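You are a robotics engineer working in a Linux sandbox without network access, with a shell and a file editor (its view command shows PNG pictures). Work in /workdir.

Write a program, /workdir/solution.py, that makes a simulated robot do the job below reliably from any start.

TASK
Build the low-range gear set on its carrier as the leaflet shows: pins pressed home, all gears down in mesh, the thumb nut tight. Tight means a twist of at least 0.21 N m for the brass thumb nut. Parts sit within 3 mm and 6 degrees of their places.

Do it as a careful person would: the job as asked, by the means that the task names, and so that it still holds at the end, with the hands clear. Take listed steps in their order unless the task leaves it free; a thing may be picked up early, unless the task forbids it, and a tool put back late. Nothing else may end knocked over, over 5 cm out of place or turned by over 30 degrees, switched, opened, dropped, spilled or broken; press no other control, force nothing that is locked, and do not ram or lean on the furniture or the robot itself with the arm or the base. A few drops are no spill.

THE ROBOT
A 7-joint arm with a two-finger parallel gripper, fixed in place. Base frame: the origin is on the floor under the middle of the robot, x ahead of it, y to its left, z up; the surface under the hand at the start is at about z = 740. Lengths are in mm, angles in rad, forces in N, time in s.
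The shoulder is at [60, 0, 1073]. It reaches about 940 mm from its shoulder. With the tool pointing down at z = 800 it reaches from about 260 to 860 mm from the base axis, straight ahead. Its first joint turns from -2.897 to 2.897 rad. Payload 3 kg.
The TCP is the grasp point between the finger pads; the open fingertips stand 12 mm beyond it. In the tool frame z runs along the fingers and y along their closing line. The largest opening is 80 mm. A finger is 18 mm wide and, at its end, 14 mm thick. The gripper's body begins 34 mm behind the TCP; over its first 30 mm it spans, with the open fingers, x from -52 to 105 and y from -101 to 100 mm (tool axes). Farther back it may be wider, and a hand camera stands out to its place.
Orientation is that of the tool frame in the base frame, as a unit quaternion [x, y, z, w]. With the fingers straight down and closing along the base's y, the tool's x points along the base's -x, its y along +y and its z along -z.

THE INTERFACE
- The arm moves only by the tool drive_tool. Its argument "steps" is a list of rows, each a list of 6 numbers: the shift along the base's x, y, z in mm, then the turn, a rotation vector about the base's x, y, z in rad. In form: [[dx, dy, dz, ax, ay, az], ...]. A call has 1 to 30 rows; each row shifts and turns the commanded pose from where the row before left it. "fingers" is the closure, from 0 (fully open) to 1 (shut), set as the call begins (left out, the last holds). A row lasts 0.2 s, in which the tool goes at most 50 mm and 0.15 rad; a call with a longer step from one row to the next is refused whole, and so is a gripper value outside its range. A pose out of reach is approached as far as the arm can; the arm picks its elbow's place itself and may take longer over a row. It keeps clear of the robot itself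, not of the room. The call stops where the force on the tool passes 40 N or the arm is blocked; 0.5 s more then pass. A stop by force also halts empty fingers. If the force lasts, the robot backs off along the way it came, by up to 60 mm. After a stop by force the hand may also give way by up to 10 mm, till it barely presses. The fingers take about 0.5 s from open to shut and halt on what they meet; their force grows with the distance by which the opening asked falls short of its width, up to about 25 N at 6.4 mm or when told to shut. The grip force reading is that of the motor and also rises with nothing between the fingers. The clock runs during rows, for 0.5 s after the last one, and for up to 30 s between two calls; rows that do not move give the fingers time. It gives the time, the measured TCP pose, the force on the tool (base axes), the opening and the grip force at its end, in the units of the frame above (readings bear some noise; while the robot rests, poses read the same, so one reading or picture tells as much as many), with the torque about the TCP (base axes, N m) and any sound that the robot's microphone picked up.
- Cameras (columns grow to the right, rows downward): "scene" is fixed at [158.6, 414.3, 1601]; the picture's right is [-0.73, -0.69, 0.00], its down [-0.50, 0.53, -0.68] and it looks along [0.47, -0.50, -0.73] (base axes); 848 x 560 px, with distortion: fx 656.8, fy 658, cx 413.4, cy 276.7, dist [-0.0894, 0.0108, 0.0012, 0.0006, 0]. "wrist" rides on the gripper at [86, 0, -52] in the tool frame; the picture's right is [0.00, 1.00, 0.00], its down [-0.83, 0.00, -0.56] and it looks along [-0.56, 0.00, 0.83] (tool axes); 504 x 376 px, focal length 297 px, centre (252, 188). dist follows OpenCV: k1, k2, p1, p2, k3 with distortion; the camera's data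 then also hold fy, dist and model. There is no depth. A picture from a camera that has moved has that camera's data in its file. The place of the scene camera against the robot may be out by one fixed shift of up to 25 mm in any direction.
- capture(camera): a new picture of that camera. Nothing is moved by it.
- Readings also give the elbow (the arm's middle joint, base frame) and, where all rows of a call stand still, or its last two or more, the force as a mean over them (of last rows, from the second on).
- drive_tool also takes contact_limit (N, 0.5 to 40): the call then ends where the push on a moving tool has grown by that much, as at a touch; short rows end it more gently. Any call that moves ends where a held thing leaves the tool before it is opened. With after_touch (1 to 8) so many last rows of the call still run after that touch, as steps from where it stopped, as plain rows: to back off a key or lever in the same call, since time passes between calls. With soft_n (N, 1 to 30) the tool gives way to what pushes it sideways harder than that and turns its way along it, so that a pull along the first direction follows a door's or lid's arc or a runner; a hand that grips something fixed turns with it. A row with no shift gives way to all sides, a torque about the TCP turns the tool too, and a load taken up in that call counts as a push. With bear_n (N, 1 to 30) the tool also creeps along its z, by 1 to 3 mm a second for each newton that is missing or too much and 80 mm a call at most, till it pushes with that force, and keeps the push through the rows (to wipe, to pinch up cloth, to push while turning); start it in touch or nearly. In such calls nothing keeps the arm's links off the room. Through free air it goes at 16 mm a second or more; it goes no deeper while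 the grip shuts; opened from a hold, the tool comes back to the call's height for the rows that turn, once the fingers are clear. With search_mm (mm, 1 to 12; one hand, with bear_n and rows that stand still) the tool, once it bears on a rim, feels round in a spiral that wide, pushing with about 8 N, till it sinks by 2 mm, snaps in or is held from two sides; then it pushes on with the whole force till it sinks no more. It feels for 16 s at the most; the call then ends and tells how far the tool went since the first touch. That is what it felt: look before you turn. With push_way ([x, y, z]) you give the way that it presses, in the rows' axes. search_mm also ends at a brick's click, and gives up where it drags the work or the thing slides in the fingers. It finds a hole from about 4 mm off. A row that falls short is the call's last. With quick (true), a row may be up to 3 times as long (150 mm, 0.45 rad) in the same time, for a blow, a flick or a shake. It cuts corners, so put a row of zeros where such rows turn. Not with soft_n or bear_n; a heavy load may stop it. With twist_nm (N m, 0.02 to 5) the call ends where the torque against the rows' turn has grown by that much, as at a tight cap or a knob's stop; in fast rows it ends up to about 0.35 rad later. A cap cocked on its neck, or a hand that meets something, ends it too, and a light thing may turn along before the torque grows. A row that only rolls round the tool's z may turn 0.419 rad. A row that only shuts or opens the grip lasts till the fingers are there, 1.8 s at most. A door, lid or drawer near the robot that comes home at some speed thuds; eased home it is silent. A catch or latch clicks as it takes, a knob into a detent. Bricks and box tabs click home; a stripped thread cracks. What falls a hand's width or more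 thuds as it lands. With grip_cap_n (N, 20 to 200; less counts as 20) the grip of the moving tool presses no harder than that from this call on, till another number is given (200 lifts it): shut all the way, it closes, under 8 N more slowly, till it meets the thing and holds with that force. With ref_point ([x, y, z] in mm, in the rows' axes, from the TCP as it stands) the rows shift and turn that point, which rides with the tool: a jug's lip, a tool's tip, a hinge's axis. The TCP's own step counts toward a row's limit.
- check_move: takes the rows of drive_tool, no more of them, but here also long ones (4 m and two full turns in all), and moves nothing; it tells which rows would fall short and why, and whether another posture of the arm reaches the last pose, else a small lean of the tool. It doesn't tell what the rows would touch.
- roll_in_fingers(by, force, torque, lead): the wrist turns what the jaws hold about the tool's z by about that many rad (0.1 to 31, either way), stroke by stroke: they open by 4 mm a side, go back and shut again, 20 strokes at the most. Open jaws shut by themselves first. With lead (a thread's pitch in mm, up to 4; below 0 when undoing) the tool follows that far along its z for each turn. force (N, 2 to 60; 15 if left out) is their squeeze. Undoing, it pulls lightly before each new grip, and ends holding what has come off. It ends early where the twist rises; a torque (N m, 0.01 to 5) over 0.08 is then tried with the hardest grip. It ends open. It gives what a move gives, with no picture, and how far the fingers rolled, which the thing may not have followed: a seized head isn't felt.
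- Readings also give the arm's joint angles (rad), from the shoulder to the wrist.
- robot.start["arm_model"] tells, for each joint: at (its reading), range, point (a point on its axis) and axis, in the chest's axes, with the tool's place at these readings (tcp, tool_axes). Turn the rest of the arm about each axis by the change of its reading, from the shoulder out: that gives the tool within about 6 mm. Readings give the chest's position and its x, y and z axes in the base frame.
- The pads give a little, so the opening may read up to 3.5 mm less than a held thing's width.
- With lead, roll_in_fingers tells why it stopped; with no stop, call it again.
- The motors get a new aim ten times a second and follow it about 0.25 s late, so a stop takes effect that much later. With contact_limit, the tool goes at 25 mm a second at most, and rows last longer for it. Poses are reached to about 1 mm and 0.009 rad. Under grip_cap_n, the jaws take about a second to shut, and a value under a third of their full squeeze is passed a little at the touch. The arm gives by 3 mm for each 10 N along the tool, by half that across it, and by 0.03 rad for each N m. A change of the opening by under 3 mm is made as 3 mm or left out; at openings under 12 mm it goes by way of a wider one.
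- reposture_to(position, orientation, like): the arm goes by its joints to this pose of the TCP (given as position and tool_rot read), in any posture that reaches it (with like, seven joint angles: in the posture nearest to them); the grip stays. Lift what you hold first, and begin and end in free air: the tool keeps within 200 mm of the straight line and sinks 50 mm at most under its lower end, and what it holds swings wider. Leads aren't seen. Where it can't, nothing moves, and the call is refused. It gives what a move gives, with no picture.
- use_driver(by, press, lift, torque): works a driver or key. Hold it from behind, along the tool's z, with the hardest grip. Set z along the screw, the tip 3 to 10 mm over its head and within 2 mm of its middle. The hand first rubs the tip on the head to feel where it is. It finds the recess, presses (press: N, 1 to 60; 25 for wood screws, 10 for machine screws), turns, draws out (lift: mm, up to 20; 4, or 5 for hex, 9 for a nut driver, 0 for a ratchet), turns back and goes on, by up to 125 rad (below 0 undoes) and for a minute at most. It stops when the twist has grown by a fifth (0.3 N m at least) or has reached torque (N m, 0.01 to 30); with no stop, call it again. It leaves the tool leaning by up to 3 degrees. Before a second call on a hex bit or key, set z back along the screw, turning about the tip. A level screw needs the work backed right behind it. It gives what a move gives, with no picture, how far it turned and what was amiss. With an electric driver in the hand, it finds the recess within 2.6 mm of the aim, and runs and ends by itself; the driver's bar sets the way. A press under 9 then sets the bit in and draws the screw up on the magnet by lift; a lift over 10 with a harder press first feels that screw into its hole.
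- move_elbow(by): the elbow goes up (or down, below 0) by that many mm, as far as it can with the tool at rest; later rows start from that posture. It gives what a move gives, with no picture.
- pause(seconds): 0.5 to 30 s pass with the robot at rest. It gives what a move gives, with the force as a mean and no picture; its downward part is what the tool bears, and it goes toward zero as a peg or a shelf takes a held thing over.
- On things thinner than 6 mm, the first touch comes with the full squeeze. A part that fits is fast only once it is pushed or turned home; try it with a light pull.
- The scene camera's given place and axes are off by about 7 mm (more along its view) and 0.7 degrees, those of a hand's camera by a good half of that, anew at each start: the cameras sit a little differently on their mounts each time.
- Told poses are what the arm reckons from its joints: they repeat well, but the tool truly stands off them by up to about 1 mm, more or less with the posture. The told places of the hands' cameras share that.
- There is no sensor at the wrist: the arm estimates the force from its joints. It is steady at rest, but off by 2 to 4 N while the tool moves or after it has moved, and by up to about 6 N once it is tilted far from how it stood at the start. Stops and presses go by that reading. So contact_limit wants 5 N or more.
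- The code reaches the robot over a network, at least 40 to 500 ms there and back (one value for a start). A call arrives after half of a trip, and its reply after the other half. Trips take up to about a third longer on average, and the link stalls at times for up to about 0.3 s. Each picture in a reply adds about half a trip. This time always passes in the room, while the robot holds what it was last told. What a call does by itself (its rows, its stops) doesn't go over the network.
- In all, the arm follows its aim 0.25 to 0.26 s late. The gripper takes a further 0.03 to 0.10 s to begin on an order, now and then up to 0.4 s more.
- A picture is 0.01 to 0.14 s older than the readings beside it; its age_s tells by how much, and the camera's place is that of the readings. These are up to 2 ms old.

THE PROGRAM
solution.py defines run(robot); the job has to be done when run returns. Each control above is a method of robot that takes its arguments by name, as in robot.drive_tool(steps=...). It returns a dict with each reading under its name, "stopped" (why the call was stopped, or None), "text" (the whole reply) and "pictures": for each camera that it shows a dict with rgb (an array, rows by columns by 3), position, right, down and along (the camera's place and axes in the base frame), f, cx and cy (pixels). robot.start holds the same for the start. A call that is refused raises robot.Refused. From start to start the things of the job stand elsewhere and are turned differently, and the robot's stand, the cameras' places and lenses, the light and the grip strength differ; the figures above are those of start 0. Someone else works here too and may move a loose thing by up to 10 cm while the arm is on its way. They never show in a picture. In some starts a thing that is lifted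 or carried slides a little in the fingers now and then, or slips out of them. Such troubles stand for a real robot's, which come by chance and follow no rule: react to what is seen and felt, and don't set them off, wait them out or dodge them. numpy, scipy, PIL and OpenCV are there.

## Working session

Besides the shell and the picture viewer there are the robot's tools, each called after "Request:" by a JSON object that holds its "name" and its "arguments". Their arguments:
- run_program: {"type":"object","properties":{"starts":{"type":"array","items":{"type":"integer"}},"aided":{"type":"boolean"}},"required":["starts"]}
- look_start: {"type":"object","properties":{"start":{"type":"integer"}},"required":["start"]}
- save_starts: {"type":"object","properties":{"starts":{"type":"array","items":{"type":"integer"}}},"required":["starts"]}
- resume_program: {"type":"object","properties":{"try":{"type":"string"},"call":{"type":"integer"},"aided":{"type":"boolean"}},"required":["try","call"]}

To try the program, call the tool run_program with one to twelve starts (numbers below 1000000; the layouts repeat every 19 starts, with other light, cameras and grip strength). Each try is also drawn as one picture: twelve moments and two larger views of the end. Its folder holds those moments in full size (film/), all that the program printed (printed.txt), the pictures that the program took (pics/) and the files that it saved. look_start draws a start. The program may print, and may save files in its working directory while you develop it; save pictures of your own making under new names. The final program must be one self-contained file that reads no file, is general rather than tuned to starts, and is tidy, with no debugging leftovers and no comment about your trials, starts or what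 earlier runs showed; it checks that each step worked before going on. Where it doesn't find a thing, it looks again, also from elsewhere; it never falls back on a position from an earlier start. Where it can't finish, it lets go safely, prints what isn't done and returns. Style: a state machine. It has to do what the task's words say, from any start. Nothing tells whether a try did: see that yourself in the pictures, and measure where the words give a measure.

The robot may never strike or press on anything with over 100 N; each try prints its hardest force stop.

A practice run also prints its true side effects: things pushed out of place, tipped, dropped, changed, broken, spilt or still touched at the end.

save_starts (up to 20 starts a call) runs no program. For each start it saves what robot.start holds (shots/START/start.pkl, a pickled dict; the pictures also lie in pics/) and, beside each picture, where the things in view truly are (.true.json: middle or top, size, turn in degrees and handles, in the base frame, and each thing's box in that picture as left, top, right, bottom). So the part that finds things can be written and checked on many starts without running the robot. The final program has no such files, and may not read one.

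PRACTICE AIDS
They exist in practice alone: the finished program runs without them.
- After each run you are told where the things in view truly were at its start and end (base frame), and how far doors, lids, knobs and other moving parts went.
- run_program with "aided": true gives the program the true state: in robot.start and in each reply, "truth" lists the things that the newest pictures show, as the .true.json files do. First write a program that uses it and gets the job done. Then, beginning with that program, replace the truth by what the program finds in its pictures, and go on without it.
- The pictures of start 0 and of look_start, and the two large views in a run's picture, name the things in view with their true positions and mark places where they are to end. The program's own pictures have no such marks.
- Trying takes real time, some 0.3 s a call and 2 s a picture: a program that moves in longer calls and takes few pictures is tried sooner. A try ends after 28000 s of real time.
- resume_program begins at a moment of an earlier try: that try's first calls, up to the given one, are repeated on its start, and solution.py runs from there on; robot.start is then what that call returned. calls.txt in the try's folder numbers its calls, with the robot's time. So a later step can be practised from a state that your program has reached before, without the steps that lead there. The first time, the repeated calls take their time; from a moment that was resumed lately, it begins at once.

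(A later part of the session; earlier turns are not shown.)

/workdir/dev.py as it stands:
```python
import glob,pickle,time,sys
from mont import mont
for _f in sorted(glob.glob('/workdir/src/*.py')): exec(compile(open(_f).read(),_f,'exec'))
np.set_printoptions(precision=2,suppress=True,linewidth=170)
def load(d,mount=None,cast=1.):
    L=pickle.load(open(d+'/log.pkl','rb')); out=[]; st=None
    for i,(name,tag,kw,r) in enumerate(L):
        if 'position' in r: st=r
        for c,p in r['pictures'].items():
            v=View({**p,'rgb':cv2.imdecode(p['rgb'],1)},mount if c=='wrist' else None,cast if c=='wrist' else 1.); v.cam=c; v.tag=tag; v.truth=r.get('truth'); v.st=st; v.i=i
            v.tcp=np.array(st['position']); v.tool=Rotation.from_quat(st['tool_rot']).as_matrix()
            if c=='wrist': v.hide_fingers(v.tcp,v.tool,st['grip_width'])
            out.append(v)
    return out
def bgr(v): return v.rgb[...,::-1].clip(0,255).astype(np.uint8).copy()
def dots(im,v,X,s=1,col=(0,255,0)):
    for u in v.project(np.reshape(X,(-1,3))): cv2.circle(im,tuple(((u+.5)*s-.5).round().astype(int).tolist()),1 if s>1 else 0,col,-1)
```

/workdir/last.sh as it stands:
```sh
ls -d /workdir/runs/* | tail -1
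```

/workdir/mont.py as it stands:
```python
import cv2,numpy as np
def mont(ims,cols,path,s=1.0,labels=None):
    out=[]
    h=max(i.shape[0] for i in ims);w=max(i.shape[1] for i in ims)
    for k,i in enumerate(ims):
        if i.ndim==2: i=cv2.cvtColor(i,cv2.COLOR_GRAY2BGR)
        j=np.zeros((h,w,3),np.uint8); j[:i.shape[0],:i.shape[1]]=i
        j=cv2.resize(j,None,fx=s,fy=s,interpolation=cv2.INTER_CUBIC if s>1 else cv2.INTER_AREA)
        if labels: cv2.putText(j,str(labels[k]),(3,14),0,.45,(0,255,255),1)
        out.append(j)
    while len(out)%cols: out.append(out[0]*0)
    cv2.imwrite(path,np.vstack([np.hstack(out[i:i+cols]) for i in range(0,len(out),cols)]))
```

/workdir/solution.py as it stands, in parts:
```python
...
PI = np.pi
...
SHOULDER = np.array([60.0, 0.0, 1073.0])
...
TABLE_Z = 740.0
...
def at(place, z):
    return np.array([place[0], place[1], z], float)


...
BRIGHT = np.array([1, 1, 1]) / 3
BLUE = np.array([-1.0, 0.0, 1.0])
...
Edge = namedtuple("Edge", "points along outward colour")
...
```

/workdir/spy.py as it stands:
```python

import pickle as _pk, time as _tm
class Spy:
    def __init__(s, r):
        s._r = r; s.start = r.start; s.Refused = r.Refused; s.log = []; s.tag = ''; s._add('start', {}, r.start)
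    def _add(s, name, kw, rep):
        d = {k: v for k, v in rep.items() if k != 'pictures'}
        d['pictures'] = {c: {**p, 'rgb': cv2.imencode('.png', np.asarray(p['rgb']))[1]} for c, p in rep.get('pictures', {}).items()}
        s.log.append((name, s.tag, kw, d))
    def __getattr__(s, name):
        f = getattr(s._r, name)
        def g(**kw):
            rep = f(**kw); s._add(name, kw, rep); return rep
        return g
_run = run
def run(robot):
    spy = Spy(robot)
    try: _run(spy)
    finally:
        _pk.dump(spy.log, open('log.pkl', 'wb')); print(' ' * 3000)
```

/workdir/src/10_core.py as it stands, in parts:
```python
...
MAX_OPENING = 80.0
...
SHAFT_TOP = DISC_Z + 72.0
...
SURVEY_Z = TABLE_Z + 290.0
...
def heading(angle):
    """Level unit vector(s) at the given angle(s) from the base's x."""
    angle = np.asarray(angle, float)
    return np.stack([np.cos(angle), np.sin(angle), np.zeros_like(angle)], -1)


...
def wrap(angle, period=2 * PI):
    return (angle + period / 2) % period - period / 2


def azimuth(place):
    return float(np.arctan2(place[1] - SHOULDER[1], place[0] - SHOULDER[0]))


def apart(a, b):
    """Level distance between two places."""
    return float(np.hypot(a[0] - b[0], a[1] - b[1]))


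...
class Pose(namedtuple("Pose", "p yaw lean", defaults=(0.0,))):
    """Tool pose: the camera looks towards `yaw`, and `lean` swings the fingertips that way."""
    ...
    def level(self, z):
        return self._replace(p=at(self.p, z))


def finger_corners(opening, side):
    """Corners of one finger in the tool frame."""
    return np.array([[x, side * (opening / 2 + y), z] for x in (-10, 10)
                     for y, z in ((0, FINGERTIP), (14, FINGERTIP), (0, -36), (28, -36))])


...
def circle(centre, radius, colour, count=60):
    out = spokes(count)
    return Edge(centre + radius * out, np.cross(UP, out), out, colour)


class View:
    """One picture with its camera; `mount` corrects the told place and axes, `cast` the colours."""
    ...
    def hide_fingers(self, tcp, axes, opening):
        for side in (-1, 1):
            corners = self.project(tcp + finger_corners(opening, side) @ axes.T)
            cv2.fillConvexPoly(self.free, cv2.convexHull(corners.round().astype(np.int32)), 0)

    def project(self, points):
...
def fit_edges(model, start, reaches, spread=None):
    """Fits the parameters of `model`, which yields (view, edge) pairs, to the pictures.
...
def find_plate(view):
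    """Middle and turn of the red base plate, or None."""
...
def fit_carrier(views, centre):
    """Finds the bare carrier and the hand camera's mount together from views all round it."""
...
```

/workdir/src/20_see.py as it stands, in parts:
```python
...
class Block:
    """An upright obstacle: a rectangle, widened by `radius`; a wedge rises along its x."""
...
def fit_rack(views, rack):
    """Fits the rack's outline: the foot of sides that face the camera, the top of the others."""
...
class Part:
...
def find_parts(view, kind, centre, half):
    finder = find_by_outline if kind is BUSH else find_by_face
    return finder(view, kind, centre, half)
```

View /workdir/v/a.png

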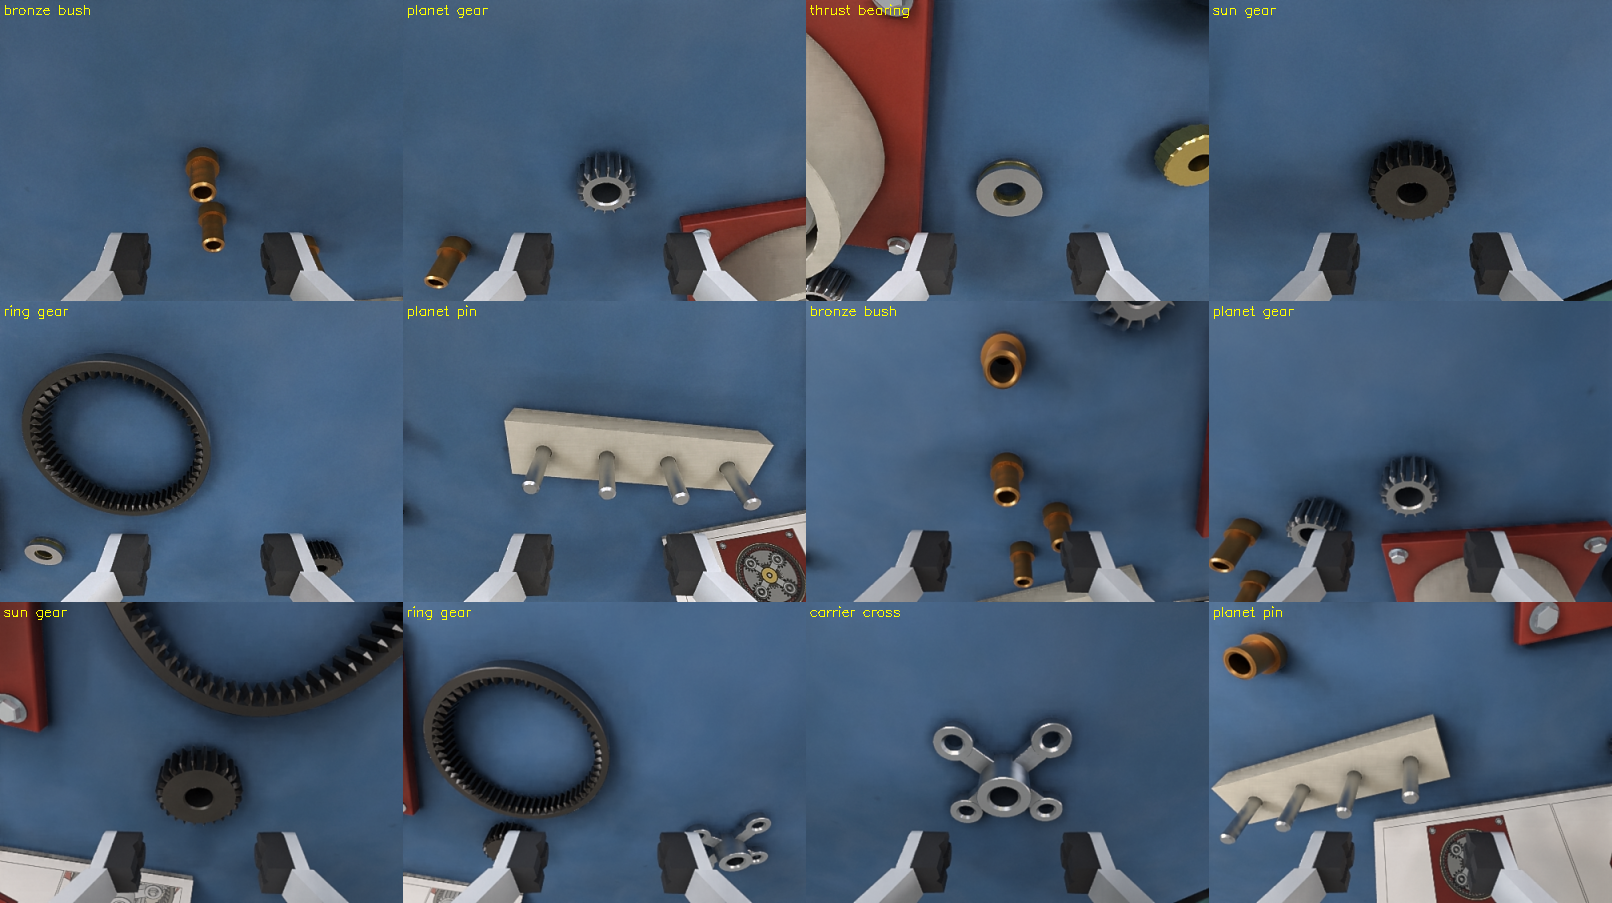

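```bash
cd /workdir && cat > t4.py <<'EOF'
from dev import *
cal=pickle.load(open('cal.pkl','rb'))
NM={'bronze bush':BUSH,'planet gear':PLANET,'thrust bearing':BEARING,'sun gear':SUN,'ring gear':RING,'carrier cross':CROSS,'brass thumb nut':NUT,'planet pin':PIN}
R={}
for d,(c,turn,m,pt,wb) in cal.items():
    V=load(d,m,wb)
    for v in V:
        if v.tag in NM:
            k=NM[v.tag]
            G=[t for t in v.truth if t['name']==v.tag]
            if not G: print('none',d,v.tag); continue
            g=min(G,key=lambda t:apart(t['centre'],v.tcp)); gc=np.array(g['centre'])
            t0=time.time()
            if k is PIN:
                P=np.array([t['centre'] for t in G]); 
                if len(P)<4: continue
                e=P[np.argmax(np.linalg.norm(P-P.mean(0),axis=1))]-P.mean(0); tr=np.arctan2(e[1],e[0])
                r=fit_rack([v],Block(at(P.mean(0)+[2,-2,0],RACK_Z),RACK_Z,RACK_HALF,tr+.02))
                R.setdefault('rack',[]).append(np.r_[((r.centre-P.mean(0))@v.tool)[:2],(r.turn-tr)*66,0,0]); continue
            P=find_parts(v,k,gc,20); p=min(P,key=lambda p:apart(p.foot,gc))
            R.setdefault(k.name,[]).append(np.r_[((p.foot-gc)@v.tool)[:2],p.score,apart(gc,v.tcp),time.time()-t0])
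for k,a in R.items(): print(k); print(np.array(a).T)
print(v.truth[0])
EOF
python3 t4.py; cat shots/0/pics/000_scene.true.json | head -c 900
```

```text
bush
[[ 0.37  1.08 -1.29  0.88 -1.41 -1.75  0.46  0.07 -0.56  0.32]
 [-0.33 -1.77 -0.56 -0.23  0.97  0.16  0.96 -0.99 -1.27 -1.11]
 [ 0.85  0.82  0.88  0.87  0.8   0.86  0.87  0.81  0.87  0.9 ]
 [10.82  9.39 10.53 52.97 53.24  9.24 12.59 10.32 10.71 45.08]
 [ 0.01  0.01  0.01  0.01  0.01  0.01  0.01  0.01  0.01  0.01]]
planet gear
[[ 1.77  0.25 -1.52  2.07 -1.18 -1.41  0.13  0.51  0.03  1.5 ]
 [-0.15 -2.76 -0.91 -1.35  0.35 -1.06  1.2  -1.16 -1.73 -0.96]
 [ 0.9   0.89  0.9   0.88  0.91  0.91  0.9   0.9   0.91  0.84]
 [10.89  9.54 10.45 11.28 11.13  9.51 12.05 11.5  11.18 10.04]
 [ 0.01  0.01  0.01  0.01  0.01  0.01  0.01  0.01  0.01  0.01]]
thrust bearing
[[  1.48   1.5   -2.13  -1.11   0.2    1.7    2.77]
 [  0.97  -2.36 -12.58  -0.58  -1.24  -0.45   0.32]
 [  0.98   0.97   0.98   0.97   0.97   0.98   0.97]
 [ 12.59  10.07  85.15  10.91   9.45  10.35   9.64]
 [  0.01   0.01   0.01   0.01   0.01   0.01   0.01]]
ring gear
[[ 1.6   2.33  0.02  2.7  -0.72  1.73 -0.45  1.14  1.22  2.84]
 [ 0.73 -0.89 -0.01  0.82  1.05 -0.49  1.19 -0.38  0.24 -0.03]
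 [ 0.98  0.98  0.96  0.97  0.94  0.97  0.99  0.98  0.97  0.97]
 [59.74 60.45 60.99 60.3  61.52 60.27 63.04 62.34 61.49 61.04]
 [ 0.01  0.01  0.01  0.01  0.01  0.01  0.01  0.01  0.01  0.01]]
rack
[[ 0.96  0.48 -1.13  1.19 -1.45 -1.23 -0.93 -0.02 -1.08  1.64]
 [ 1.99 -4.01  1.92 -2.75 -2.07  1.56 -1.07 -2.88 -3.93  1.  ]
 [ 0.01 -0.58  0.26  0.18  0.09 -0.5   0.45 -0.36  0.61  0.19]
 [ 0.    0.    0.    0.    0.    0.    0.    0.    0.    0.  ]
 [ 0.    0.    0.    0.    0.    0.    0.    0.    0.    0.  ]]
sun gear
[[ 2.35 -0.02  0.82  1.02  3.3 ]
 [-1.48 -0.    1.55 -2.56 -1.18]
 [ 0.92  0.85  0.85  0.87  0.87]
 [10.55  9.8  11.94 11.21  9.92]
 [ 0.01  0.01  0.01  0.01  0.01]]
carrier cross
[[ 0.83  0.02  0.88  1.99  1.74  3.55]
 [-0.93  0.01 -0.95  1.44 -0.31 -0.29]
 [ 0.78  0.79  0.77  0.78  0.78  0.75]
 [ 9.26 10.96  9.42 11.85 10.72 10.04]
 [ 0.02  0.01  0.02  0.01  0.01  0.01]]
{'name': 'bronze bush', 'centre': [523.0, -202.0, 756.0], 'size': [22.0, 22.0, 32.0], 'yaw': -5.0, 'tilt': 0, 'foot_top_z': [740.0, 772.0]}
{"time_s": 0.0, "things": [{"name": "bronze bush", "centre": [613.0, -1.0, 756.0], "size": [22.0, 22.0, 32.0], "yaw": -48.0, "tilt": 0, "foot_top_z": [740.0, 772.0], "box": [379, 351, 394, 372]}, {"name": "planet gear", "centre": [551.0, -362.0, 750.0], "size": [36.0, 36.0, 20.0], "yaw": -82.0, "tilt": 0, "foot_top_z": [740.0, 760.0], "box": [542, 253, 563, 273]}, {"name": "bronze bush", "centre": [381.0, -489.0, 756.0], "size": [22.0, 22.0, 32.0], "yaw": -157.0, "tilt": 0, "foot_top_z": [740.0, 772.0], "box": [664, 261, 679, 280]}, {"name": "planet gear", "centre": [758.0, -387.0, 750.0], "size": [36.0, 36.0, 20.0], "yaw": 75.0, "tilt": 0, "foot_top_z": [740.0, 760.0], "box": [465, 197, 484, 214]}, {"name": "bronze bush", "centre": [700.0, -235.0, 756.0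], "size": [22.0, 22.0, 32.0], "yaw": -68.0, "tilt": 0, "foot_top_z": [740.0, 772.0], "box": [439, 248, 450, 268]}, {"name": "planet gea
```

```bash
cd /workdir && cat > t4.py <<'EOF'
from dev import *
cal=pickle.load(open('cal.pkl','rb'))
NM={'bronze bush':BUSH,'planet gear':PLANET,'thrust bearing':BEARING,'sun gear':SUN,'ring gear':RING,'carrier cross':CROSS,'brass thumb nut':NUT,'planet pin':PIN}
R={};ims={}
for d,(c,turn,m,pt,wb) in cal.items():
    V=load(d,m,wb); print(d[5:],end=' ')
    for v in V:
        if v.tag in NM:
            k=NM[v.tag]
            G=[t for t in v.truth if t['name']==v.tag]
            g=min(G,key=lambda t:apart(t['centre'],v.tcp)); gc=np.array(g['centre'])
            if k is PIN: p=Part(k,at(gc,744)); 
            else: P=find_parts(v,k,gc,20); p=min(P,key=lambda p:apart(p.foot,gc))
            z=p.foot[2]+k.height
            if k is RING:
                def model(x):
                    e=circle(at(x,z),x[2],BLUE,90); near=(v.place-p.foot)@e.outward.T>65; e.points[near,2]=740; yield v,e
                r0=65
            elif k is PIN:
                def model(x): yield v,circle(at(x,z),x[2],-BRIGHT,40)
                r0=4
            else:
                def model(x): yield v,circle(at(x,z),x[2],BRIGHT,40)
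                r0=k.face[0]
            x,sh=fit_edges(model,np.r_[p.foot[:2],r0],(5,3,2),spread=[3,3,1])
            R.setdefault(k.name,[]).append(np.r_[((at(x,0)-gc)@v.tool)[:2],x[2],sh]); print(k.name[:4],(at(x,0)-gc)[:2].round(1),end=' ')
            u=v.project(at(x,z)); s=4 if k is not RING else 1; h=130//s
            im=cv2.resize(bgr(v),None,fx=s,fy=s,interpolation=cv2.INTER_CUBIC)
            for _,e in model(x): dots(im,v,e.points[::2],s)
            ims.setdefault(k.name,[]).append(cv2.getRectSubPix(im,(260,260),(float(u[0]*s),float(u[1]*s-20))))
    print()
for k,a in R.items(): print(k); print(np.array(a).T)
mont(sum([a[:5] for a in ims.values()],[]),5,'v/a.png',.8)
EOF
python3 t4.py
```

```text
007_start1 bush [-1.4 -1.4] plan [-2.4 -1.2] thru [-0.6 -0.6] ring [-0.9 -1.3] pin [-1.4 -1.9] 
007_start10 bush [-1.4 -2. ] plan [-0.1 -2.6] thru [ 1.4 -1.8] sun  [ 1.6 -3. ] ring [ 0.8 -2.2] pin [-0.8 -2.3] 
007_start12 bush [-0.6 -0.3] plan [ 0.1 -0.6] thru [  3.4 -12.1] sun  [-0.2 -0.5] ring [ 0.2 -0.2] carr [-0.6 -1.6] pin [-0.4 -0.4] 
007_start13 bush [-1.3 -1.1] plan [-0.7 -2.6] ring [-0.8 -1.6] pin [-1.7 -1.9] 
007_start16 bush [0.8 0.8] plan [0.4 0.3] thru [0.9 0.7] ring [0.4 1.1] carr [-0.1 -0.3] pin [0.3 0.3] 
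007_start18 bush [ 0.5 -0.2] plan [-0.2 -1.1] thru [ 0.7 -1.2] ring [-0.5 -0.8] carr [-1.1 -1.7] pin [-0.6 -1. ] 
007_start3 bush [-1.4  1.6] plan [-1.2  1.8] sun  [-1.6  1.4] ring [-0.2  1.2] carr [-2.5 -0.4] pin [-0.9  2. ] 
007_start5 bush [-0.6 -2.2] plan [-0.5 -1.1] ring [-0.3 -1. ] pin [-0.6 -1.6] 
007_start7 bush [-1.6 -0.7] plan [-1.8 -0.2] thru [-0.4 -1.1] sun  [-1.2 -2. ] ring [-0.2 -0.7] carr [-1.9 -2.1] pin [-1.8 -1.1] 
007_start9 bush [-1.6 -0.4] plan [-1.8 -1.2] thru [-1.8 -1.3] sun  [-3.3 -2.4] ring [-2.  -1.1] carr [-2.7 -2.7] pin [-3.1 -1.1] 
bush
[[ 2.41  3.19  2.24  3.05 -2.05  0.93  3.12  1.47 -1.97  1.63]
 [ 3.02 -1.57  0.8   0.81  1.2  -0.36 -0.8   0.64 -0.58  0.78]
 [ 5.1   5.2   5.16  5.25  5.48  5.08  5.16  5.24  5.08  5.23]
 [ 0.93  0.9   1.    0.85  0.68  0.88  0.82  0.93  0.88  0.7 ]]
planet gear
[[ 3.53  2.44 -1.57  2.47  1.14  1.4   1.27 -0.21  2.22  3.46]
 [ 2.54 -0.33  1.1   2.49  0.18 -2.73 -1.31 -2.6   1.37 -0.61]
 [ 8.02  8.21  8.1   8.06  8.1   8.04  8.14  8.11  7.99  8.03]
 [ 0.85  0.88  0.85  0.95  0.82  0.95  0.95  0.88  0.88  0.85]]
thrust bearing
[[  0.75   3.39  -4.46  -0.76  -0.42   0.52   0.4 ]
 [  0.5   -0.63 -13.68  -1.28  -2.74   0.65   0.93]
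 [  9.06   9.23   9.15   9.2    9.09   9.1    9.02]
 [  1.     1.     1.     1.     1.     1.     1.  ]]
ring gear
[[ 0.71  2.1   1.8   3.04 -2.81  2.67 -2.01 -1.9   0.66  5.5 ]
 [ 1.59  0.5  -1.35  3.56  1.7  -1.51  2.44  1.53 -3.65 -0.89]
 [64.45 64.72 64.63 64.48 64.47 64.37 64.66 64.63 64.54 64.2 ]
 [ 0.93  0.94  0.84  0.87  0.87  0.92  0.92  0.94  0.91  0.92]]
pin
[[ 1.76  3.29  1.92  2.53  1.18  1.99  1.11  2.89  1.18  2.99]
 [ 0.62 -1.26  1.05  0.16  0.34 -2.67  0.25 -0.47 -3.08 -0.03]
 [ 5.    4.98  4.98  5.09  5.03  5.07  5.04  4.94  5.02  4.2 ]
 [ 0.88  0.9   0.85  1.    0.88  0.95  0.95  0.9   0.93  0.5 ]]
sun gear
[[ 1.84 -1.19 -0.38  1.15  1.08]
 [-0.82 -0.67  1.52  0.94 -1.46]
 [ 8.22  8.13  8.15  8.05  8.01]
 [ 0.85  0.9   1.    0.82  0.85]]
carrier cross
[[ 0.13  1.64  3.06 -0.65  2.32  5.26]
 [-1.31  0.48 -3.28  0.23 -3.9   0.18]
 [ 8.18  8.21  8.1   8.17  8.13  8.03]
 [ 0.82  0.85  0.85  0.85  0.85  0.85]]
```

View /workdir/v/a.png

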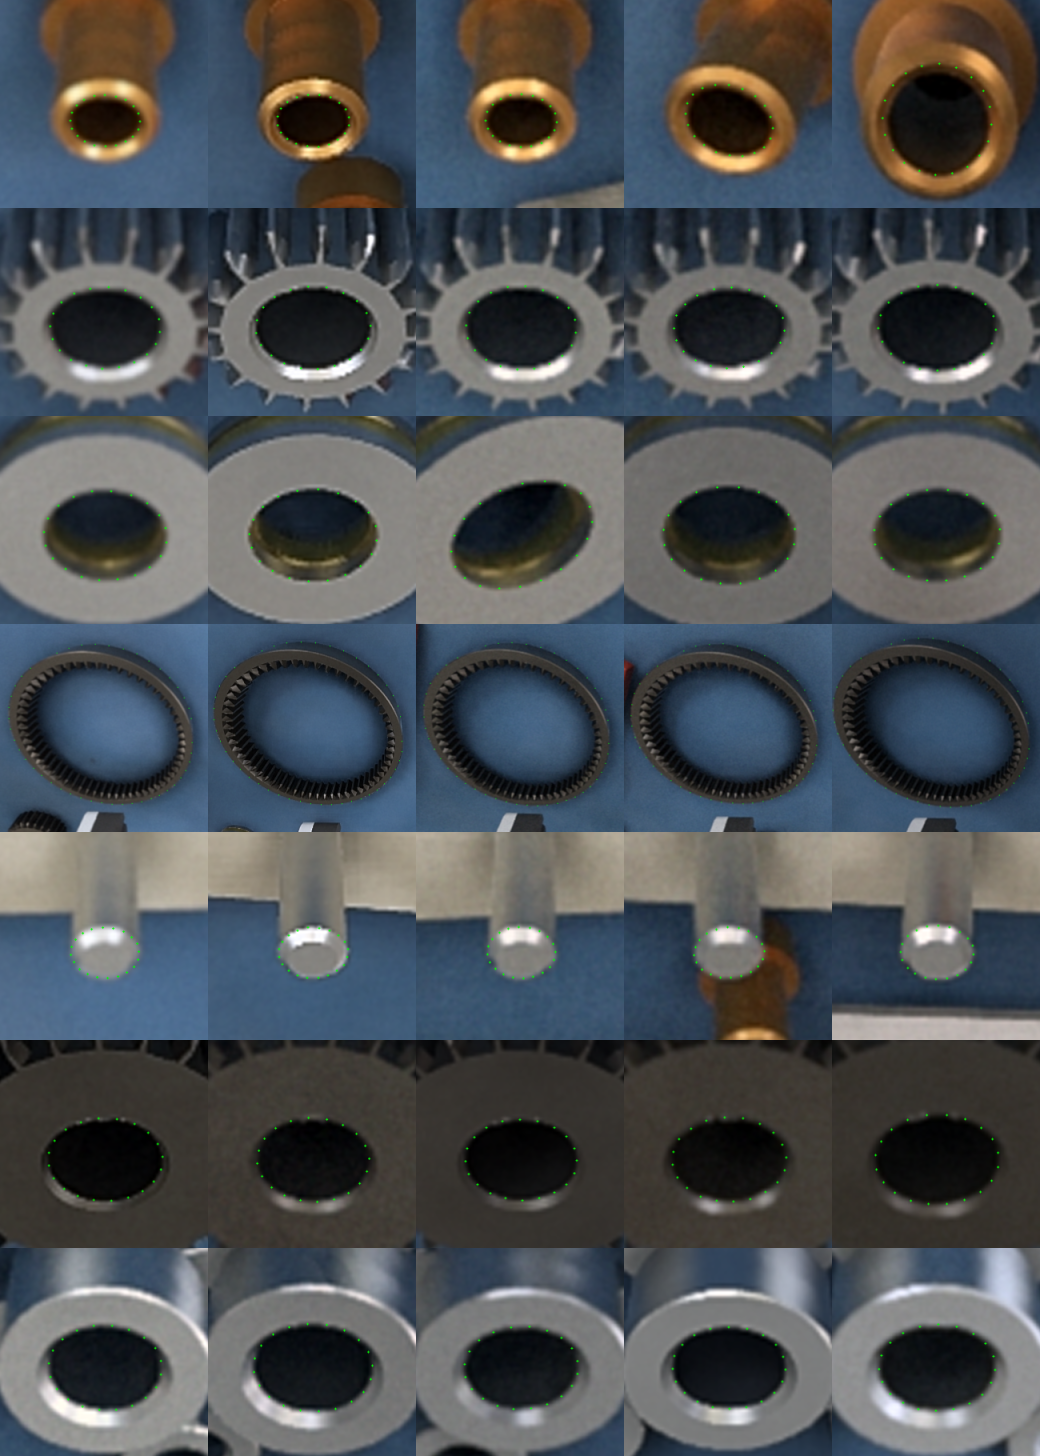

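```bash
cd /workdir && cat > t5.py <<'EOF'
from dev import *
import json
L=pickle.load(open('runs/007_start1/log.pkl','rb'))
print({k:v for k,v in L[1][3].items() if k not in('truth','pictures')})
print([ (j['range']) for j in L[0][3]['arm_model']['joints']] if 'joints' in L[0][3]['arm_model'] else L[0][3]['arm_model'])
for s in range(19):
    T=json.load(open(f'shots/{s}/pics/000_scene.true.json'))['things']
    print(s,len(T),[(t['name'].split()[0 if 'gear' in t['name'] else -1],round(apart(t['centre'],SHOULDER))) for t in T if not 330<apart(t['centre'],SHOULDER)<765 and t['name']!='leaflet'])
EOF
python3 t5.py; grep -h -o "stopped[^,]*,[^,]*" runs/00[456]*/printed.txt | sort | uniq -c | head; python3 - <<'EOF'
import pickle,glob
S={}
for f in glob.glob('/workdir/runs/00[456]*/log.pkl'):
    for l in pickle.load(open(f,'rb')):
        r=l[-1]
        if isinstance(r,dict) and 'position' in r:
            key=(l[0],str(r.get('stopped'))[:40],tuple(k for k in r if k not in('truth','pictures')))
            S.setdefault(key,r)
for k,r in S.items(): print(k[0],{a:b for a,b in r.items() if a not in('truth','pictures','text','position','tool_rot','ft_torque','joint angles','elbow','chest position','chest axes','time_s','grasp_force')})
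EOF
```

```text
{'stopped': None, 'text': "time_s: 2.5\nposition: [406.4, 401.6, 1030.1]\ntool_rot: [-0.415, 0.91, 0.002, 0.001]\ncontact_force: [0.3, 0.5, -1.3]\nft_torque: [-0.12, -0.03, 0.01]\ngrip_width: 80.0\ngrasp_force: 0.1\njoint angles: [1.196, -0.009, -0.337, 2.19, 0.0, 0.956, 0.002]\nelbow: [112.8, 60.0, 1390.0]\njoints allow a turn about the tool's z of: [1.92, -3.491]\nchest position: [-0.0, -0.1, 1072.9]\nchest axes: [[1.0, 0.0, 0.0], [0.0, 1.0, 0.0], [0.0, 0.0, 1.0]]", 'time_s': 2.5, 'position': [406.4, 401.6, 1030.1], 'tool_rot': [-0.415, 0.91, 0.002, 0.001], 'contact_force': [0.3, 0.5, -1.3], 'ft_torque': [-0.12, -0.03, 0.01], 'grip_width': 80.0, 'grasp_force': 0.1, 'joint angles': [1.196, -0.009, -0.337, 2.19, 0.0, 0.956, 0.002], 'elbow': [112.8, 60.0, 1390.0], "joints allow a turn about the tool's z of": [1.92, -3.491], 'chest position': [-0.0, -0.1, 1072.9], 'chest axes': [[1.0, 0.0, 0.0], [0.0, 1.0, 0.0], [0.0, 0.0, 1.0]]}
{'at': [1.35944, -0.41923, 0.01676, 2.38045, 0.00768, 1.17967, 1.37183], 'range': [[-2.86234, 2.86234], [-1.72788, 1.72788], [-2.86234, 2.86234], [0.10472, 3.03687], [-2.86234, 2.86234], [-0.57596, 3.12414], [-3.64774, 2.07694]], 'point': [[60.0, 0.0, 0.0], [60.0, 0.0, 0.0], [33.0, -125.8, 288.6], [47.5, -51.8, 322.2], [123.3, 327.2, 252.3], [123.3, 327.2, 252.3], [140.7, 413.5, 145.3]], 'axis': [[0.0, 0.0, 1.0], [-0.9777, 0.2098, 0.0], [-0.0854, -0.398, 0.9134], [-0.9808, 0.1949, -0.0068], [0.1828, 0.9064, -0.3807], [-0.9803, 0.1978, 0.0002], [-0.0001, 0.0006, -1.0]], 'slides': [False, False, False, False, False, False, False], 'tcp': [140.6, 413.6, 45.3], 'tool_axes': [[-1.0, 0.0002, 0.0001], [0.0002, 1.0, 0.0006], [-0.0001, 0.0006, -1.0]]}
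0 16 [('planet', 798), ('sun', 800)]
1 16 [('bush', 785), ('bush', 815), ('sun', 802), ('cross', 815)]
2 16 []
3 16 [('bearing', 879)]
4 16 []
5 16 [('planet', 866), ('planet', 863), ('planet', 825), ('sun', 766), ('cross', 793), ('pin', 768)]
6 16 [('sun', 834), ('cross', 768)]
7 16 [('planet', 850), ('planet', 799)]
8 16 [('planet', 776)]
9 16 []
10 16 [('planet', 770), ('planet', 833), ('cross', 874)]
11 16 []
12 16 [('planet', 776), ('planet', 831)]
13 16 [('bush', 780), ('planet', 806), ('bush', 792), ('bearing', 804), ('cross', 808)]
14 16 []
15 16 []
16 16 [('bush', 317), ('sun', 830)]
17 16 [('bush', 785), ('cross', 829)]
18 16 [('bush', 319), ('bush', 303), ('bush', 789)]
      1 stopped in row 10: the force on the tool changed by as much as was asked; the commanded pose now lies on the row's line, as far along as the tool got []
      1 stopped in row 10: the force on the tool changed by as much as was asked; the commanded pose now lies on the row's line, as far along as the tool got"]
      1 stopped in row 15: the force on the tool changed by as much as was asked; the commanded pose now lies on the row's line, as far along as the tool got []
      1 stopped in row 15: the force on the tool changed by as much as was asked; the commanded pose now lies on the row's line, as far along as the tool got"]
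      1 stopped in row 3: it sank and bears again, or is held from two sides; the commanded pose is now the measured one []
      1 stopped in row 3: it sank and bears again, or is held from two sides; the commanded pose is now the measured one']
      2 stopped in row 3: the force on the tool changed by as much as was asked; the commanded pose now lies on the row's line, as far along as the tool got []
      2 stopped in row 3: the force on the tool changed by as much as was asked; the commanded pose now lies on the row's line, as far along as the tool got"]
      2 stopped in row 5: the force on the tool changed by as much as was asked; the commanded pose now lies on the row's line, as far along as the tool got []
      2 stopped in row 5: the force on the tool changed by as much as was asked; the commanded pose now lies on the row's line, as far along as the tool got"]
```

```bash
cd /workdir && python3 - <<'EOF'
import pickle,glob
S={}
for f in glob.glob('/workdir/runs/00[456]*/log.pkl'):
    L=pickle.load(open(f,'rb'))
    print(type(L),len(L),[type(x) for x in L[1]] if not isinstance(L[1],dict) else L[1].keys())
    for l in L:
        for r in (l if not isinstance(l,dict) else [l]):
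            if isinstance(r,dict) and 'position' in r and 'text' in r:
                key=(str(r.get('stopped'))[18:60],tuple(k for k in r if k not in('truth','pictures')))
                S.setdefault(key,r)
for k,r in S.items(): print({a:b for a,b in r.items() if a not in('truth','pictures','text','position','tool_rot','ft_torque','joint angles','elbow','chest position','chest axes','time_s','grasp_force',"joints allow a turn about the tool's z of")})
EOF
cat runs/006_start0/printed.txt | cut -c1-220 | tail -42
```

```text
<class 'list'> 19 [<class 'str'>, <class 'dict'>]
<class 'list'> 32 [<class 'str'>, <class 'dict'>]
<class 'list'> 41 [<class 'str'>, <class 'dict'>]
TRUTH [('ring gear', [398.0, 2.0, 750.0], 122.0, 0, [740.0, 760.0])]
rel [0 0 0] {'fingers': 1} -> [397.8, 61.4, 756.4] [0.9, 1.1, -0.5] [0.13, 0.13, -0.02] 10.9 
rel [ 0  0 30] {} -> [397.5, 61.4, 786.7] [-0.1, -0.3, -4.6] [0.34, 0.02, -0.15] 10.9 
TRUTH [('ring gear', [397.0, 2.0, 780.0], 122.0, 0, [769.0, 790.0])]
TRUTH [('ring gear', [560.0, -130.0, 828.0], 122.0, 1, [816.0, 840.0])]
rel [  0   0 -36] {'contact_limit': 8} -> [559.6, -70.8, 817.4] [0.9, 0.8, -3.6] [0.25, 0.08, -0.01] 11.1 row 7: the force on the tool changed by as much a
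TRUTH [('ring gear', [559.0, -130.0, 810.0], 122.0, 1, [799.0, 822.0])]
rel [ 0.0000000e+00  0.0000000e+00  0.0000000e+00  0.0000000e+00
  0.0000000e+00 -6.9388939e-18] {'bear_n': 6, 'ref_point': [0, -59.5, 0]} -> [562.7, -71.1, 817.9] [-0.6, 1.6, -3.6] [0.26, -0.15, 0.01] 11.1 row 13: the force on the tool passed its limit at
TRUTH [('ring gear', [559.0, -130.0, 810.0], 119.0, 1, [798.0, 822.0])]
rel [0 0 0] {'fingers': 0.75} -> [562.8, -70.8, 817.7] [0.6, 1.9, -0.1] [0.01, 0.03, -0.04] 20.2 
rel [ 0  0 90] {} -> [562.5, -71.2, 908.2] [0.4, 0.9, -0.8] [0.03, 0.02, -0.06] 20.2 
TRUTH [('ring gear', [560.0, -132.0, 800.0], 121.0, 0, [790.0, 810.0])]
rel [0 0 0] {'fingers': 1} -> [598.9, 235.0, 759.5] [-0.7, 1.1, -0.2] [-0.06, -0.21, -0.01] 31.7 
rel [ 0  0 30] {} -> [599.0, 234.8, 789.5] [-1.2, 0.7, -1.1] [0.04, -0.06, 0.06] 31.7 
TRUTH [('carrier cross', [599.0, 235.0, 782.0], 126.0, 0, [770.0, 795.0])]
TRUTH [('carrier cross', [560.0, -131.0, 870.0], 91.0, 0, [858.0, 882.0])]
rel [  0   0 -52] {'contact_limit': 8} -> [560.6, -130.6, 831.3] [-0.8, 1.0, 1.4] [0.01, -0.05, -0.01] 31.7 row 13: the force on the tool changed by as much 
TRUTH [('carrier cross', [560.0, -130.0, 824.0], 91.0, 0, [812.0, 836.0])]
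rel [0 0 0] {'fingers': 0.4} -> [560.6, -130.6, 831.3] [-0.4, 1.0, 0.8] [-0.02, -0.02, 0.0] 47.7 
rel [ 0  0 60] {} -> [559.3, -131.2, 890.4] [-0.1, 1.3, -1.7] [-0.03, 0.11, -0.05] 47.7 
TRUTH [('carrier cross', [560.0, -130.0, 824.0], 91.0, 0, [812.0, 836.0])]
rel [0 0 0] {'fingers': 1} -> [601.8, 116.7, 753.1] [-0.7, 0.8, 0.4] [-0.03, -0.13, -0.05] 31.5 
rel [ 0  0 30] {} -> [601.5, 116.8, 783.4] [-0.3, 1.2, -2.4] [-0.04, 0.0, -0.06] 31.5 
TRUTH [('brass thumb nut', [600.0, 117.0, 779.0], -175.0, 0, [770.0, 787.0])]
TRUTH [('brass thumb nut', [559.0, -130.0, 866.0], -175.0, 0, [857.0, 875.0])]
rel [  0   0 -26] {'contact_limit': 6} -> [560.9, -130.5, 858.5] [0.4, 1.1, 1.1] [0.02, 0.11, 0.04] 31.5 row 8: the force on the tool changed by as much a
TRUTH [('brass thumb nut', [560.0, -130.0, 853.0], -174.0, 0, [845.0, 862.0])]
time_s: 541.0 | position: [559.5, -130.6, 855.6] | tool_rot: [0.967, 0.255, 0.001, 0.0] | contact_force: [0.2, 1.0, 0.1] | mean force: [0.08, 1.02, 0.2] | ft_torque: [0.02, 0.1, -0.01] | grip_width: 48.3 | grasp_force: 0
TRUTH [('brass thumb nut', [560.0, -130.0, 849.0], -139.0, 0, [841.0, 858.0])]
time_s: 600.6 | position: [559.4, -130.6, 853.2] | tool_rot: [0.969, 0.245, -0.002, 0.005] | contact_force: [0.3, 1.8, -0.2] | mean force: [-0.02, 1.59, -0.22] | ft_torque: [-0.04, -0.11, 0.04] | grip_width: 48.3 | grasp
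TRUTH [('brass thumb nut', [560.0, -130.0, 845.0], 40.0, 0, [837.0, 854.0])]
time_s: 635.5 | position: [559.7, -130.6, 852.9] | tool_rot: [0.292, 0.956, -0.003, 0.003] | contact_force: [0.0, 0.4, -0.3] | mean force: [0.05, 0.38, -0.34] | ft_torque: [0.06, -0.08, -0.12] | grip_width: 48.1 | grasp_
TRUTH []
time_s: 677.4 | position: [559.2, -130.6, 856.9] | tool_rot: [0.921, 0.39, -0.001, 0.0] | contact_force: [-0.2, 1.1, -0.4] | mean force: [-0.07, 0.98, -0.25] | ft_torque: [-0.01, 0.04, -0.01] | grip_width: 48.1 | grasp_f
TRUTH [('brass thumb nut', [560.0, -130.0, 844.0], 152.0, 0, [836.0, 853.0])]
time_s: 703.1 | position: [559.0, -129.9, 857.7] | tool_rot: [0.182, 0.983, -0.001, 0.001] | contact_force: [0.3, 0.8, -0.5] | mean force: [0.27, 0.83, -0.5] | ft_torque: [-0.02, 0.03, 0.07] | grip_width: 48.3 | grasp_fo
TRUTH []
rel [ 0  0 60] {} -> [558.7, -129.8, 917.8] [1.2, 0.7, -1.0] [-0.02, 0.02, -0.04] 48.3 
TRUTH []
                                                                                                                                                                                                                            
```

```bash
cd /workdir && cat > src/30_arm.py <<'EOF'


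# ---------------------------------------------------------------- the arm

class Arm:
    """Moves the tool to poses, and keeps its commanded pose and the latest readings."""

    ROW_TIME, ROW_TURN, ROWS = 0.2, 0.14, 30
    STILL = [0.0] * 6

    def __init__(self, robot):
        self.robot = robot
        self.reading = robot.start
        self.mount, self.cast = np.zeros(6), 1.0
        self.aim = self.measured()

    @property
    def tcp(self):
        return np.array(self.reading["position"], float)

    @property
    def axes(self):
        return Rotation.from_quat(self.reading["tool_rot"]).as_matrix()

    @property
    def opening(self):
        return self.reading["grip_width"]

    def measured(self):
        """The measured pose, its yaw unwound by the last joint's angle."""
        axes = self.axes
        yaw = np.arctan2(-axes[0, 1], axes[1, 1])
        unwound = azimuth(self.tcp) - self.reading["joint angles"][6]
        return Pose(self.tcp, unwound + wrap(yaw - unwound), np.arctan2(-axes[2, 0], -axes[2, 2]))

    def look(self):
        view = View(self.robot.capture(camera="wrist")["pictures"]["wrist"], self.mount, self.cast)
        view.hide_fingers(self.tcp, self.axes, self.opening)
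        return view

    def drive(self, rows, **options):
        """Runs rows; tells whether they ran to their end."""
        for first in range(0, len(rows), self.ROWS):
            self.reading = self.robot.drive_tool(steps=rows[first:first + self.ROWS], **options)
            if self.reading["stopped"]:
                return False
        return True

    def rows(self, goals, speed):
        poses = [self.aim]
        for goal in goals:
            poses += between(poses[-1], goal, speed * self.ROW_TIME, self.ROW_TURN)
        return [np.r_[b.p - a.p, Rotation.from_matrix(b.axes @ a.axes.T).as_rotvec()].tolist()
                for a, b in zip(poses, poses[1:])]

    def move(self, *goals, speed=200.0, opening=None):
        """Goes through poses in free air; tells whether nothing stopped it."""
        options = {} if opening is None else {"fingers": 1 - opening / MAX_OPENING}
        done = self.drive(self.rows(goals, speed) + [self.STILL], **options)
        goal, here = goals[-1], self.measured()
        near = np.linalg.norm(here.p - goal.p) < 1.5 and np.abs(self.axes - goal.axes).max() < 0.015
        self.aim = goal if done and near else here
        return done

    def lower(self, z, limit, speed=20.0):
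        """Goes straight down to z, or till the push has grown by `limit`; tells whether it touched."""
        goal = self.aim.level(z)
        touched = not self.drive(self.rows([goal], speed), contact_limit=limit)
        self.aim = goal.level(self.tcp[2]) if touched else goal
        return touched

    def set_opening(self, opening):
        self.drive([self.STILL] * 2, fingers=1 - opening / MAX_OPENING)
EOF
python3 - <<'EOF'
p='/workdir/src/10_core.py'; s=open(p).read()
s=s.replace('''def finger_corners(''','''def between(start, end, shift, turn):
    """Poses from after `start` to `end`, at most `shift` and `turn` from one to the next."""
    count = int(np.ceil(max(np.linalg.norm(end.p - start.p) / shift,
                            np.hypot(end.yaw - start.yaw, end.lean - start.lean) / turn, 1)))
    return [Pose(*(a + (b - a) * k / count for a, b in zip(start, end))) for k in range(1, count + 1)]


def finger_corners(''')
open(p,'w').write(s)
EOF
cat > exp.py <<'EOF'

def run(robot):
    arm = Arm(robot)
    c, turn = find_plate(View(robot.start['pictures']['scene']))
    az = azimuth(c)
    arm.move(Pose(at(c - 100 * heading(az), SURVEY_Z), az))
    v = arm.look(); c, turn = find_plate(v); views = [v]
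    for d in (-1.5, 0, 1.5, 3.0):
        arm.move(Pose(at(c, SHAFT_TOP + 30), az + d)); views.append(arm.look())
    c, turn, arm.mount, share = fit_carrier(views, c); print(c, turn, arm.mount, share)
    for x,y in [(-40,0),(-34,0),(-30,0),(-26,0),(-22,0),(-18,0),(0,0),(18,0),(22,0),(26,0),(30,0),(34,0),(40,0),(50,0),(65,0),(80,0),(95,0),(-28,28),(28,28),(-24,60),(24,60),(-18,60),(0,60),(0,80),(0,95),(80,30),(80,50)]:
        P=Pose(at(c,870),az); P=P._replace(p=P.p-P.axes@[x,y,0])
        arm.move(arm.aim.level(870),P,P.level(826),opening=44); t=arm.lower(803,6,10)
        print(x,y,t,round(852-arm.tcp[2],1),(arm.tcp-P.p)[:2].round(1))
    arm.move(arm.aim.level(900))
EOF
cat src/*.py exp.py spy.py > solution.py
```

```text
(no output)
```

Request:
{"name": "run_program", "arguments": {"starts": [0], "aided": true}}

```text
start 0: the program ran to its end; ended at 143 s after 65 calls; force stops 0; side effects: none; picture: runs/008_start0/film.png
truly, at the start (base frame, mm): bronze bush middle [613.0, -1.0, 756.0], turned -48.0 degrees; planet gear middle [551.0, -362.0, 750.0], turned -82.0 degrees; bronze bush middle [381.0, -489.0, 756.0], turned -157.0 degrees; planet gear middle [758.0, -387.0, 750.0], turned 75.0 degrees; bronze bush middle [700.0, -235.0, 756.0], turned -68.0 degrees; planet gear middle [517.0, -435.0, 750.0], turned -171.0 degrees; bronze bush middle [485.0, -271.0, 756.0], turned -154.0 degrees; planet gear middle [590.0, -524.0, 750.0], turned -164.0 degrees; thrust bearing middle [709.0, -84.0, 745.0], turned 118.0 degrees; sun gear middle [836.0, 193.0, 750.0], turned -79.0 degrees; ring gear middle [398.0, 2.0, 750.0], turned 122.0 degrees; carrier cross middle [599.0, 235.0, 752.0], turned 126.0 degrees; planet pin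 middle [654.0, -329.0, 770.0], turned -91.0 degrees; planet pin middle [653.0, -373.0, 770.0], turned -91.0 degrees; planet pin middle [652.0, -417.0, 770.0], turned -91.0 degrees; planet pin middle [652.0, -461.0, 770.0], turned -91.0 degrees
truly, at the end (base frame, mm): bronze bush middle [613.0, -1.0, 756.0], turned -48.0 degrees; planet gear middle [551.0, -362.0, 750.0], turned -82.0 degrees; bronze bush middle [381.0, -489.0, 756.0], turned -157.0 degrees; planet gear middle [758.0, -387.0, 750.0], turned 75.0 degrees; bronze bush middle [700.0, -235.0, 756.0], turned -68.0 degrees; planet gear middle [517.0, -435.0, 750.0], turned -171.0 degrees; bronze bush middle [485.0, -271.0, 756.0], turned -154.0 degrees; planet gear middle [590.0, -524.0, 750.0], turned -164.0 degrees; thrust bearing middle [709.0, -84.0, 745.0], turned 118.0 degrees; sun gear middle [836.0, 193.0, 750.0], turned -79.0 degrees; ring gear middle [398.0, 2.0, 750.0], turned 122.0 degrees; carrier cross middle [599.0, 235.0, 752.0], turned 126.0 degrees; planet pin middle [654.0, -329.0, 770.0], turned -91.0 degrees; planet pin middle [653.0, -373.0, 770.0], turned -91.0 degrees; planet pin middle [652.0, -417.0, 770.0], turned -91.0 degrees; planet pin middle [652.0, -461.0, 770.0], turned -91.0 degrees
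```

```bash
cd /workdir && cut -c1-200 $(sh last.sh)/printed.txt
```

```text
[ 560.20583976 -130.39341658  780.        ] 0.0034290149399976225 [-3.46896606  0.37452239  2.24984048 -5.49416485  7.63157357 -0.22761951] 0.8950819672131147
-40 0 True 44.6 [-0.1  0.1]
-34 0 True 44.8 [-0.1  0.3]
-30 0 True 44.8 [0.2 0.9]
-26 0 False 49.0 [0.2 0.4]
-22 0 True 36.5 [0.1 0.4]
-18 0 True 33.8 [0.2 0.7]
0 0 True 34.1 [-0.1 -0.1]
18 0 True 34.7 [0.3 0.6]
22 0 False 48.3 [0.4 0.4]
26 0 False 48.4 [-0.1  0.6]
30 0 False 48.5 [-0.   0.5]
34 0 False 47.6 [-0.1  0.8]
40 0 False 47.9 [-0.3  0.6]
50 0 False 48.0 [0.1 0.4]
65 0 False 49.5 [0.2 0.5]
80 0 False 49.1 [-0.1 -0.1]
95 0 False 49.2 [-0.7 -0.5]
-28 28 False 48.7 [-0.2 -0.2]
28 28 False 48.7 [-0.1  0.2]
-24 60 False 47.8 [-0.3 -0.5]
24 60 False 48.5 [-0.5 -0.2]
-18 60 True 34.1 [-0.4 -0.9]
0 60 True 34.5 [-0.4 -0.1]
0 80 True 34.5 [ 0.3 -0.2]
0 95 True 35.3 [-0.2  0.3]
80 30 False 49.0 [-0.3  0. ]
80 50 False 48.9 [ 0.2 -0.2]
                                                                                                                                                                                                        
```

```bash
cd /workdir && cat > t6.py <<'EOF'
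from dev import *
cal=pickle.load(open('cal.pkl','rb'))
for d,(c,turn,m,pt,wb) in cal.items():
    V=load(d,m,wb)
    for v in V:
        if v.tag=='planet pin':
            P=np.array([t['centre'] for t in v.truth if t['name']==v.tag]); e=P[np.argmax(np.linalg.norm(P-P.mean(0),axis=1))]-P.mean(0); tr=np.arctan2(e[1],e[0]); C=P.mean(0)
            def model(values):
                H=values[3:]
                for k in range(4):
                    out, along = heading(values[2] + k * PI / 2 + np.array([0, PI / 2]))
                    middle = at(values, RACK_Z) + H[k % 2] * out
                    if (v.place - C) @ heading(tr + k * PI / 2) > RACK_HALF[k % 2]: middle[2] = TABLE_Z
                    points = middle + np.linspace(-0.9, 0.9, 30)[:, None] * H[1 - k % 2] * along
                    yield v, Edge(points, along, out, BLUE)
            x,sh=fit_edges(model,np.r_[C[:2],tr,88,22],(8,5,3,2),[5,5,.05,5,5]); print(x[:2]-C[:2],x[2]-tr,x[3:],sh,[t for t in v.truth if 'holder' in t['name']])
EOF
python3 t6.py
```

```text
[-1.29  0.8 ] 0.0005750737037018006 [88.62 22.34] 0.7 []
[ 0.71 -1.64] -0.008647015483743026 [90.26 22.14] 0.9166666666666666 []
[1.34 0.92] 0.003991415462133663 [88.92 22.18] 0.6833333333333333 []
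[-1.29  0.02] 0.0021071323323568203 [88.94 22.17] 0.7 []
[1.69 1.32] 0.0007781204589250024 [89.35 22.16] 0.6583333333333333 []
[1.11 0.6 ] -0.00710297884557054 [88.93 22.11] 0.6833333333333333 []
[0.59 1.05] 0.006773863101993571 [90.27 22.22] 0.875 []
[ 0.23 -0.77] -0.0057986881768479215 [90.14 22.22] 0.7666666666666667 []
[ 0.43 -1.39] 0.010487984895526825 [90.74 22.47] 0.775 []
[-1.51  0.76] 0.00317858175335739 [88.46 22.07] 0.675 []
```

```bash
cd /workdir && sed -i 's/^cal=/ims=[];cal=/' t6.py && cat >> t6.py <<'EOF'
            im=bgr(v); [dots(im,v,e.points) for _,e in model(x)]; ims.append(im)
mont(ims[:6],3,'v/a.png')
EOF
python3 t6.py >/dev/null
```

```text
(no output)
```

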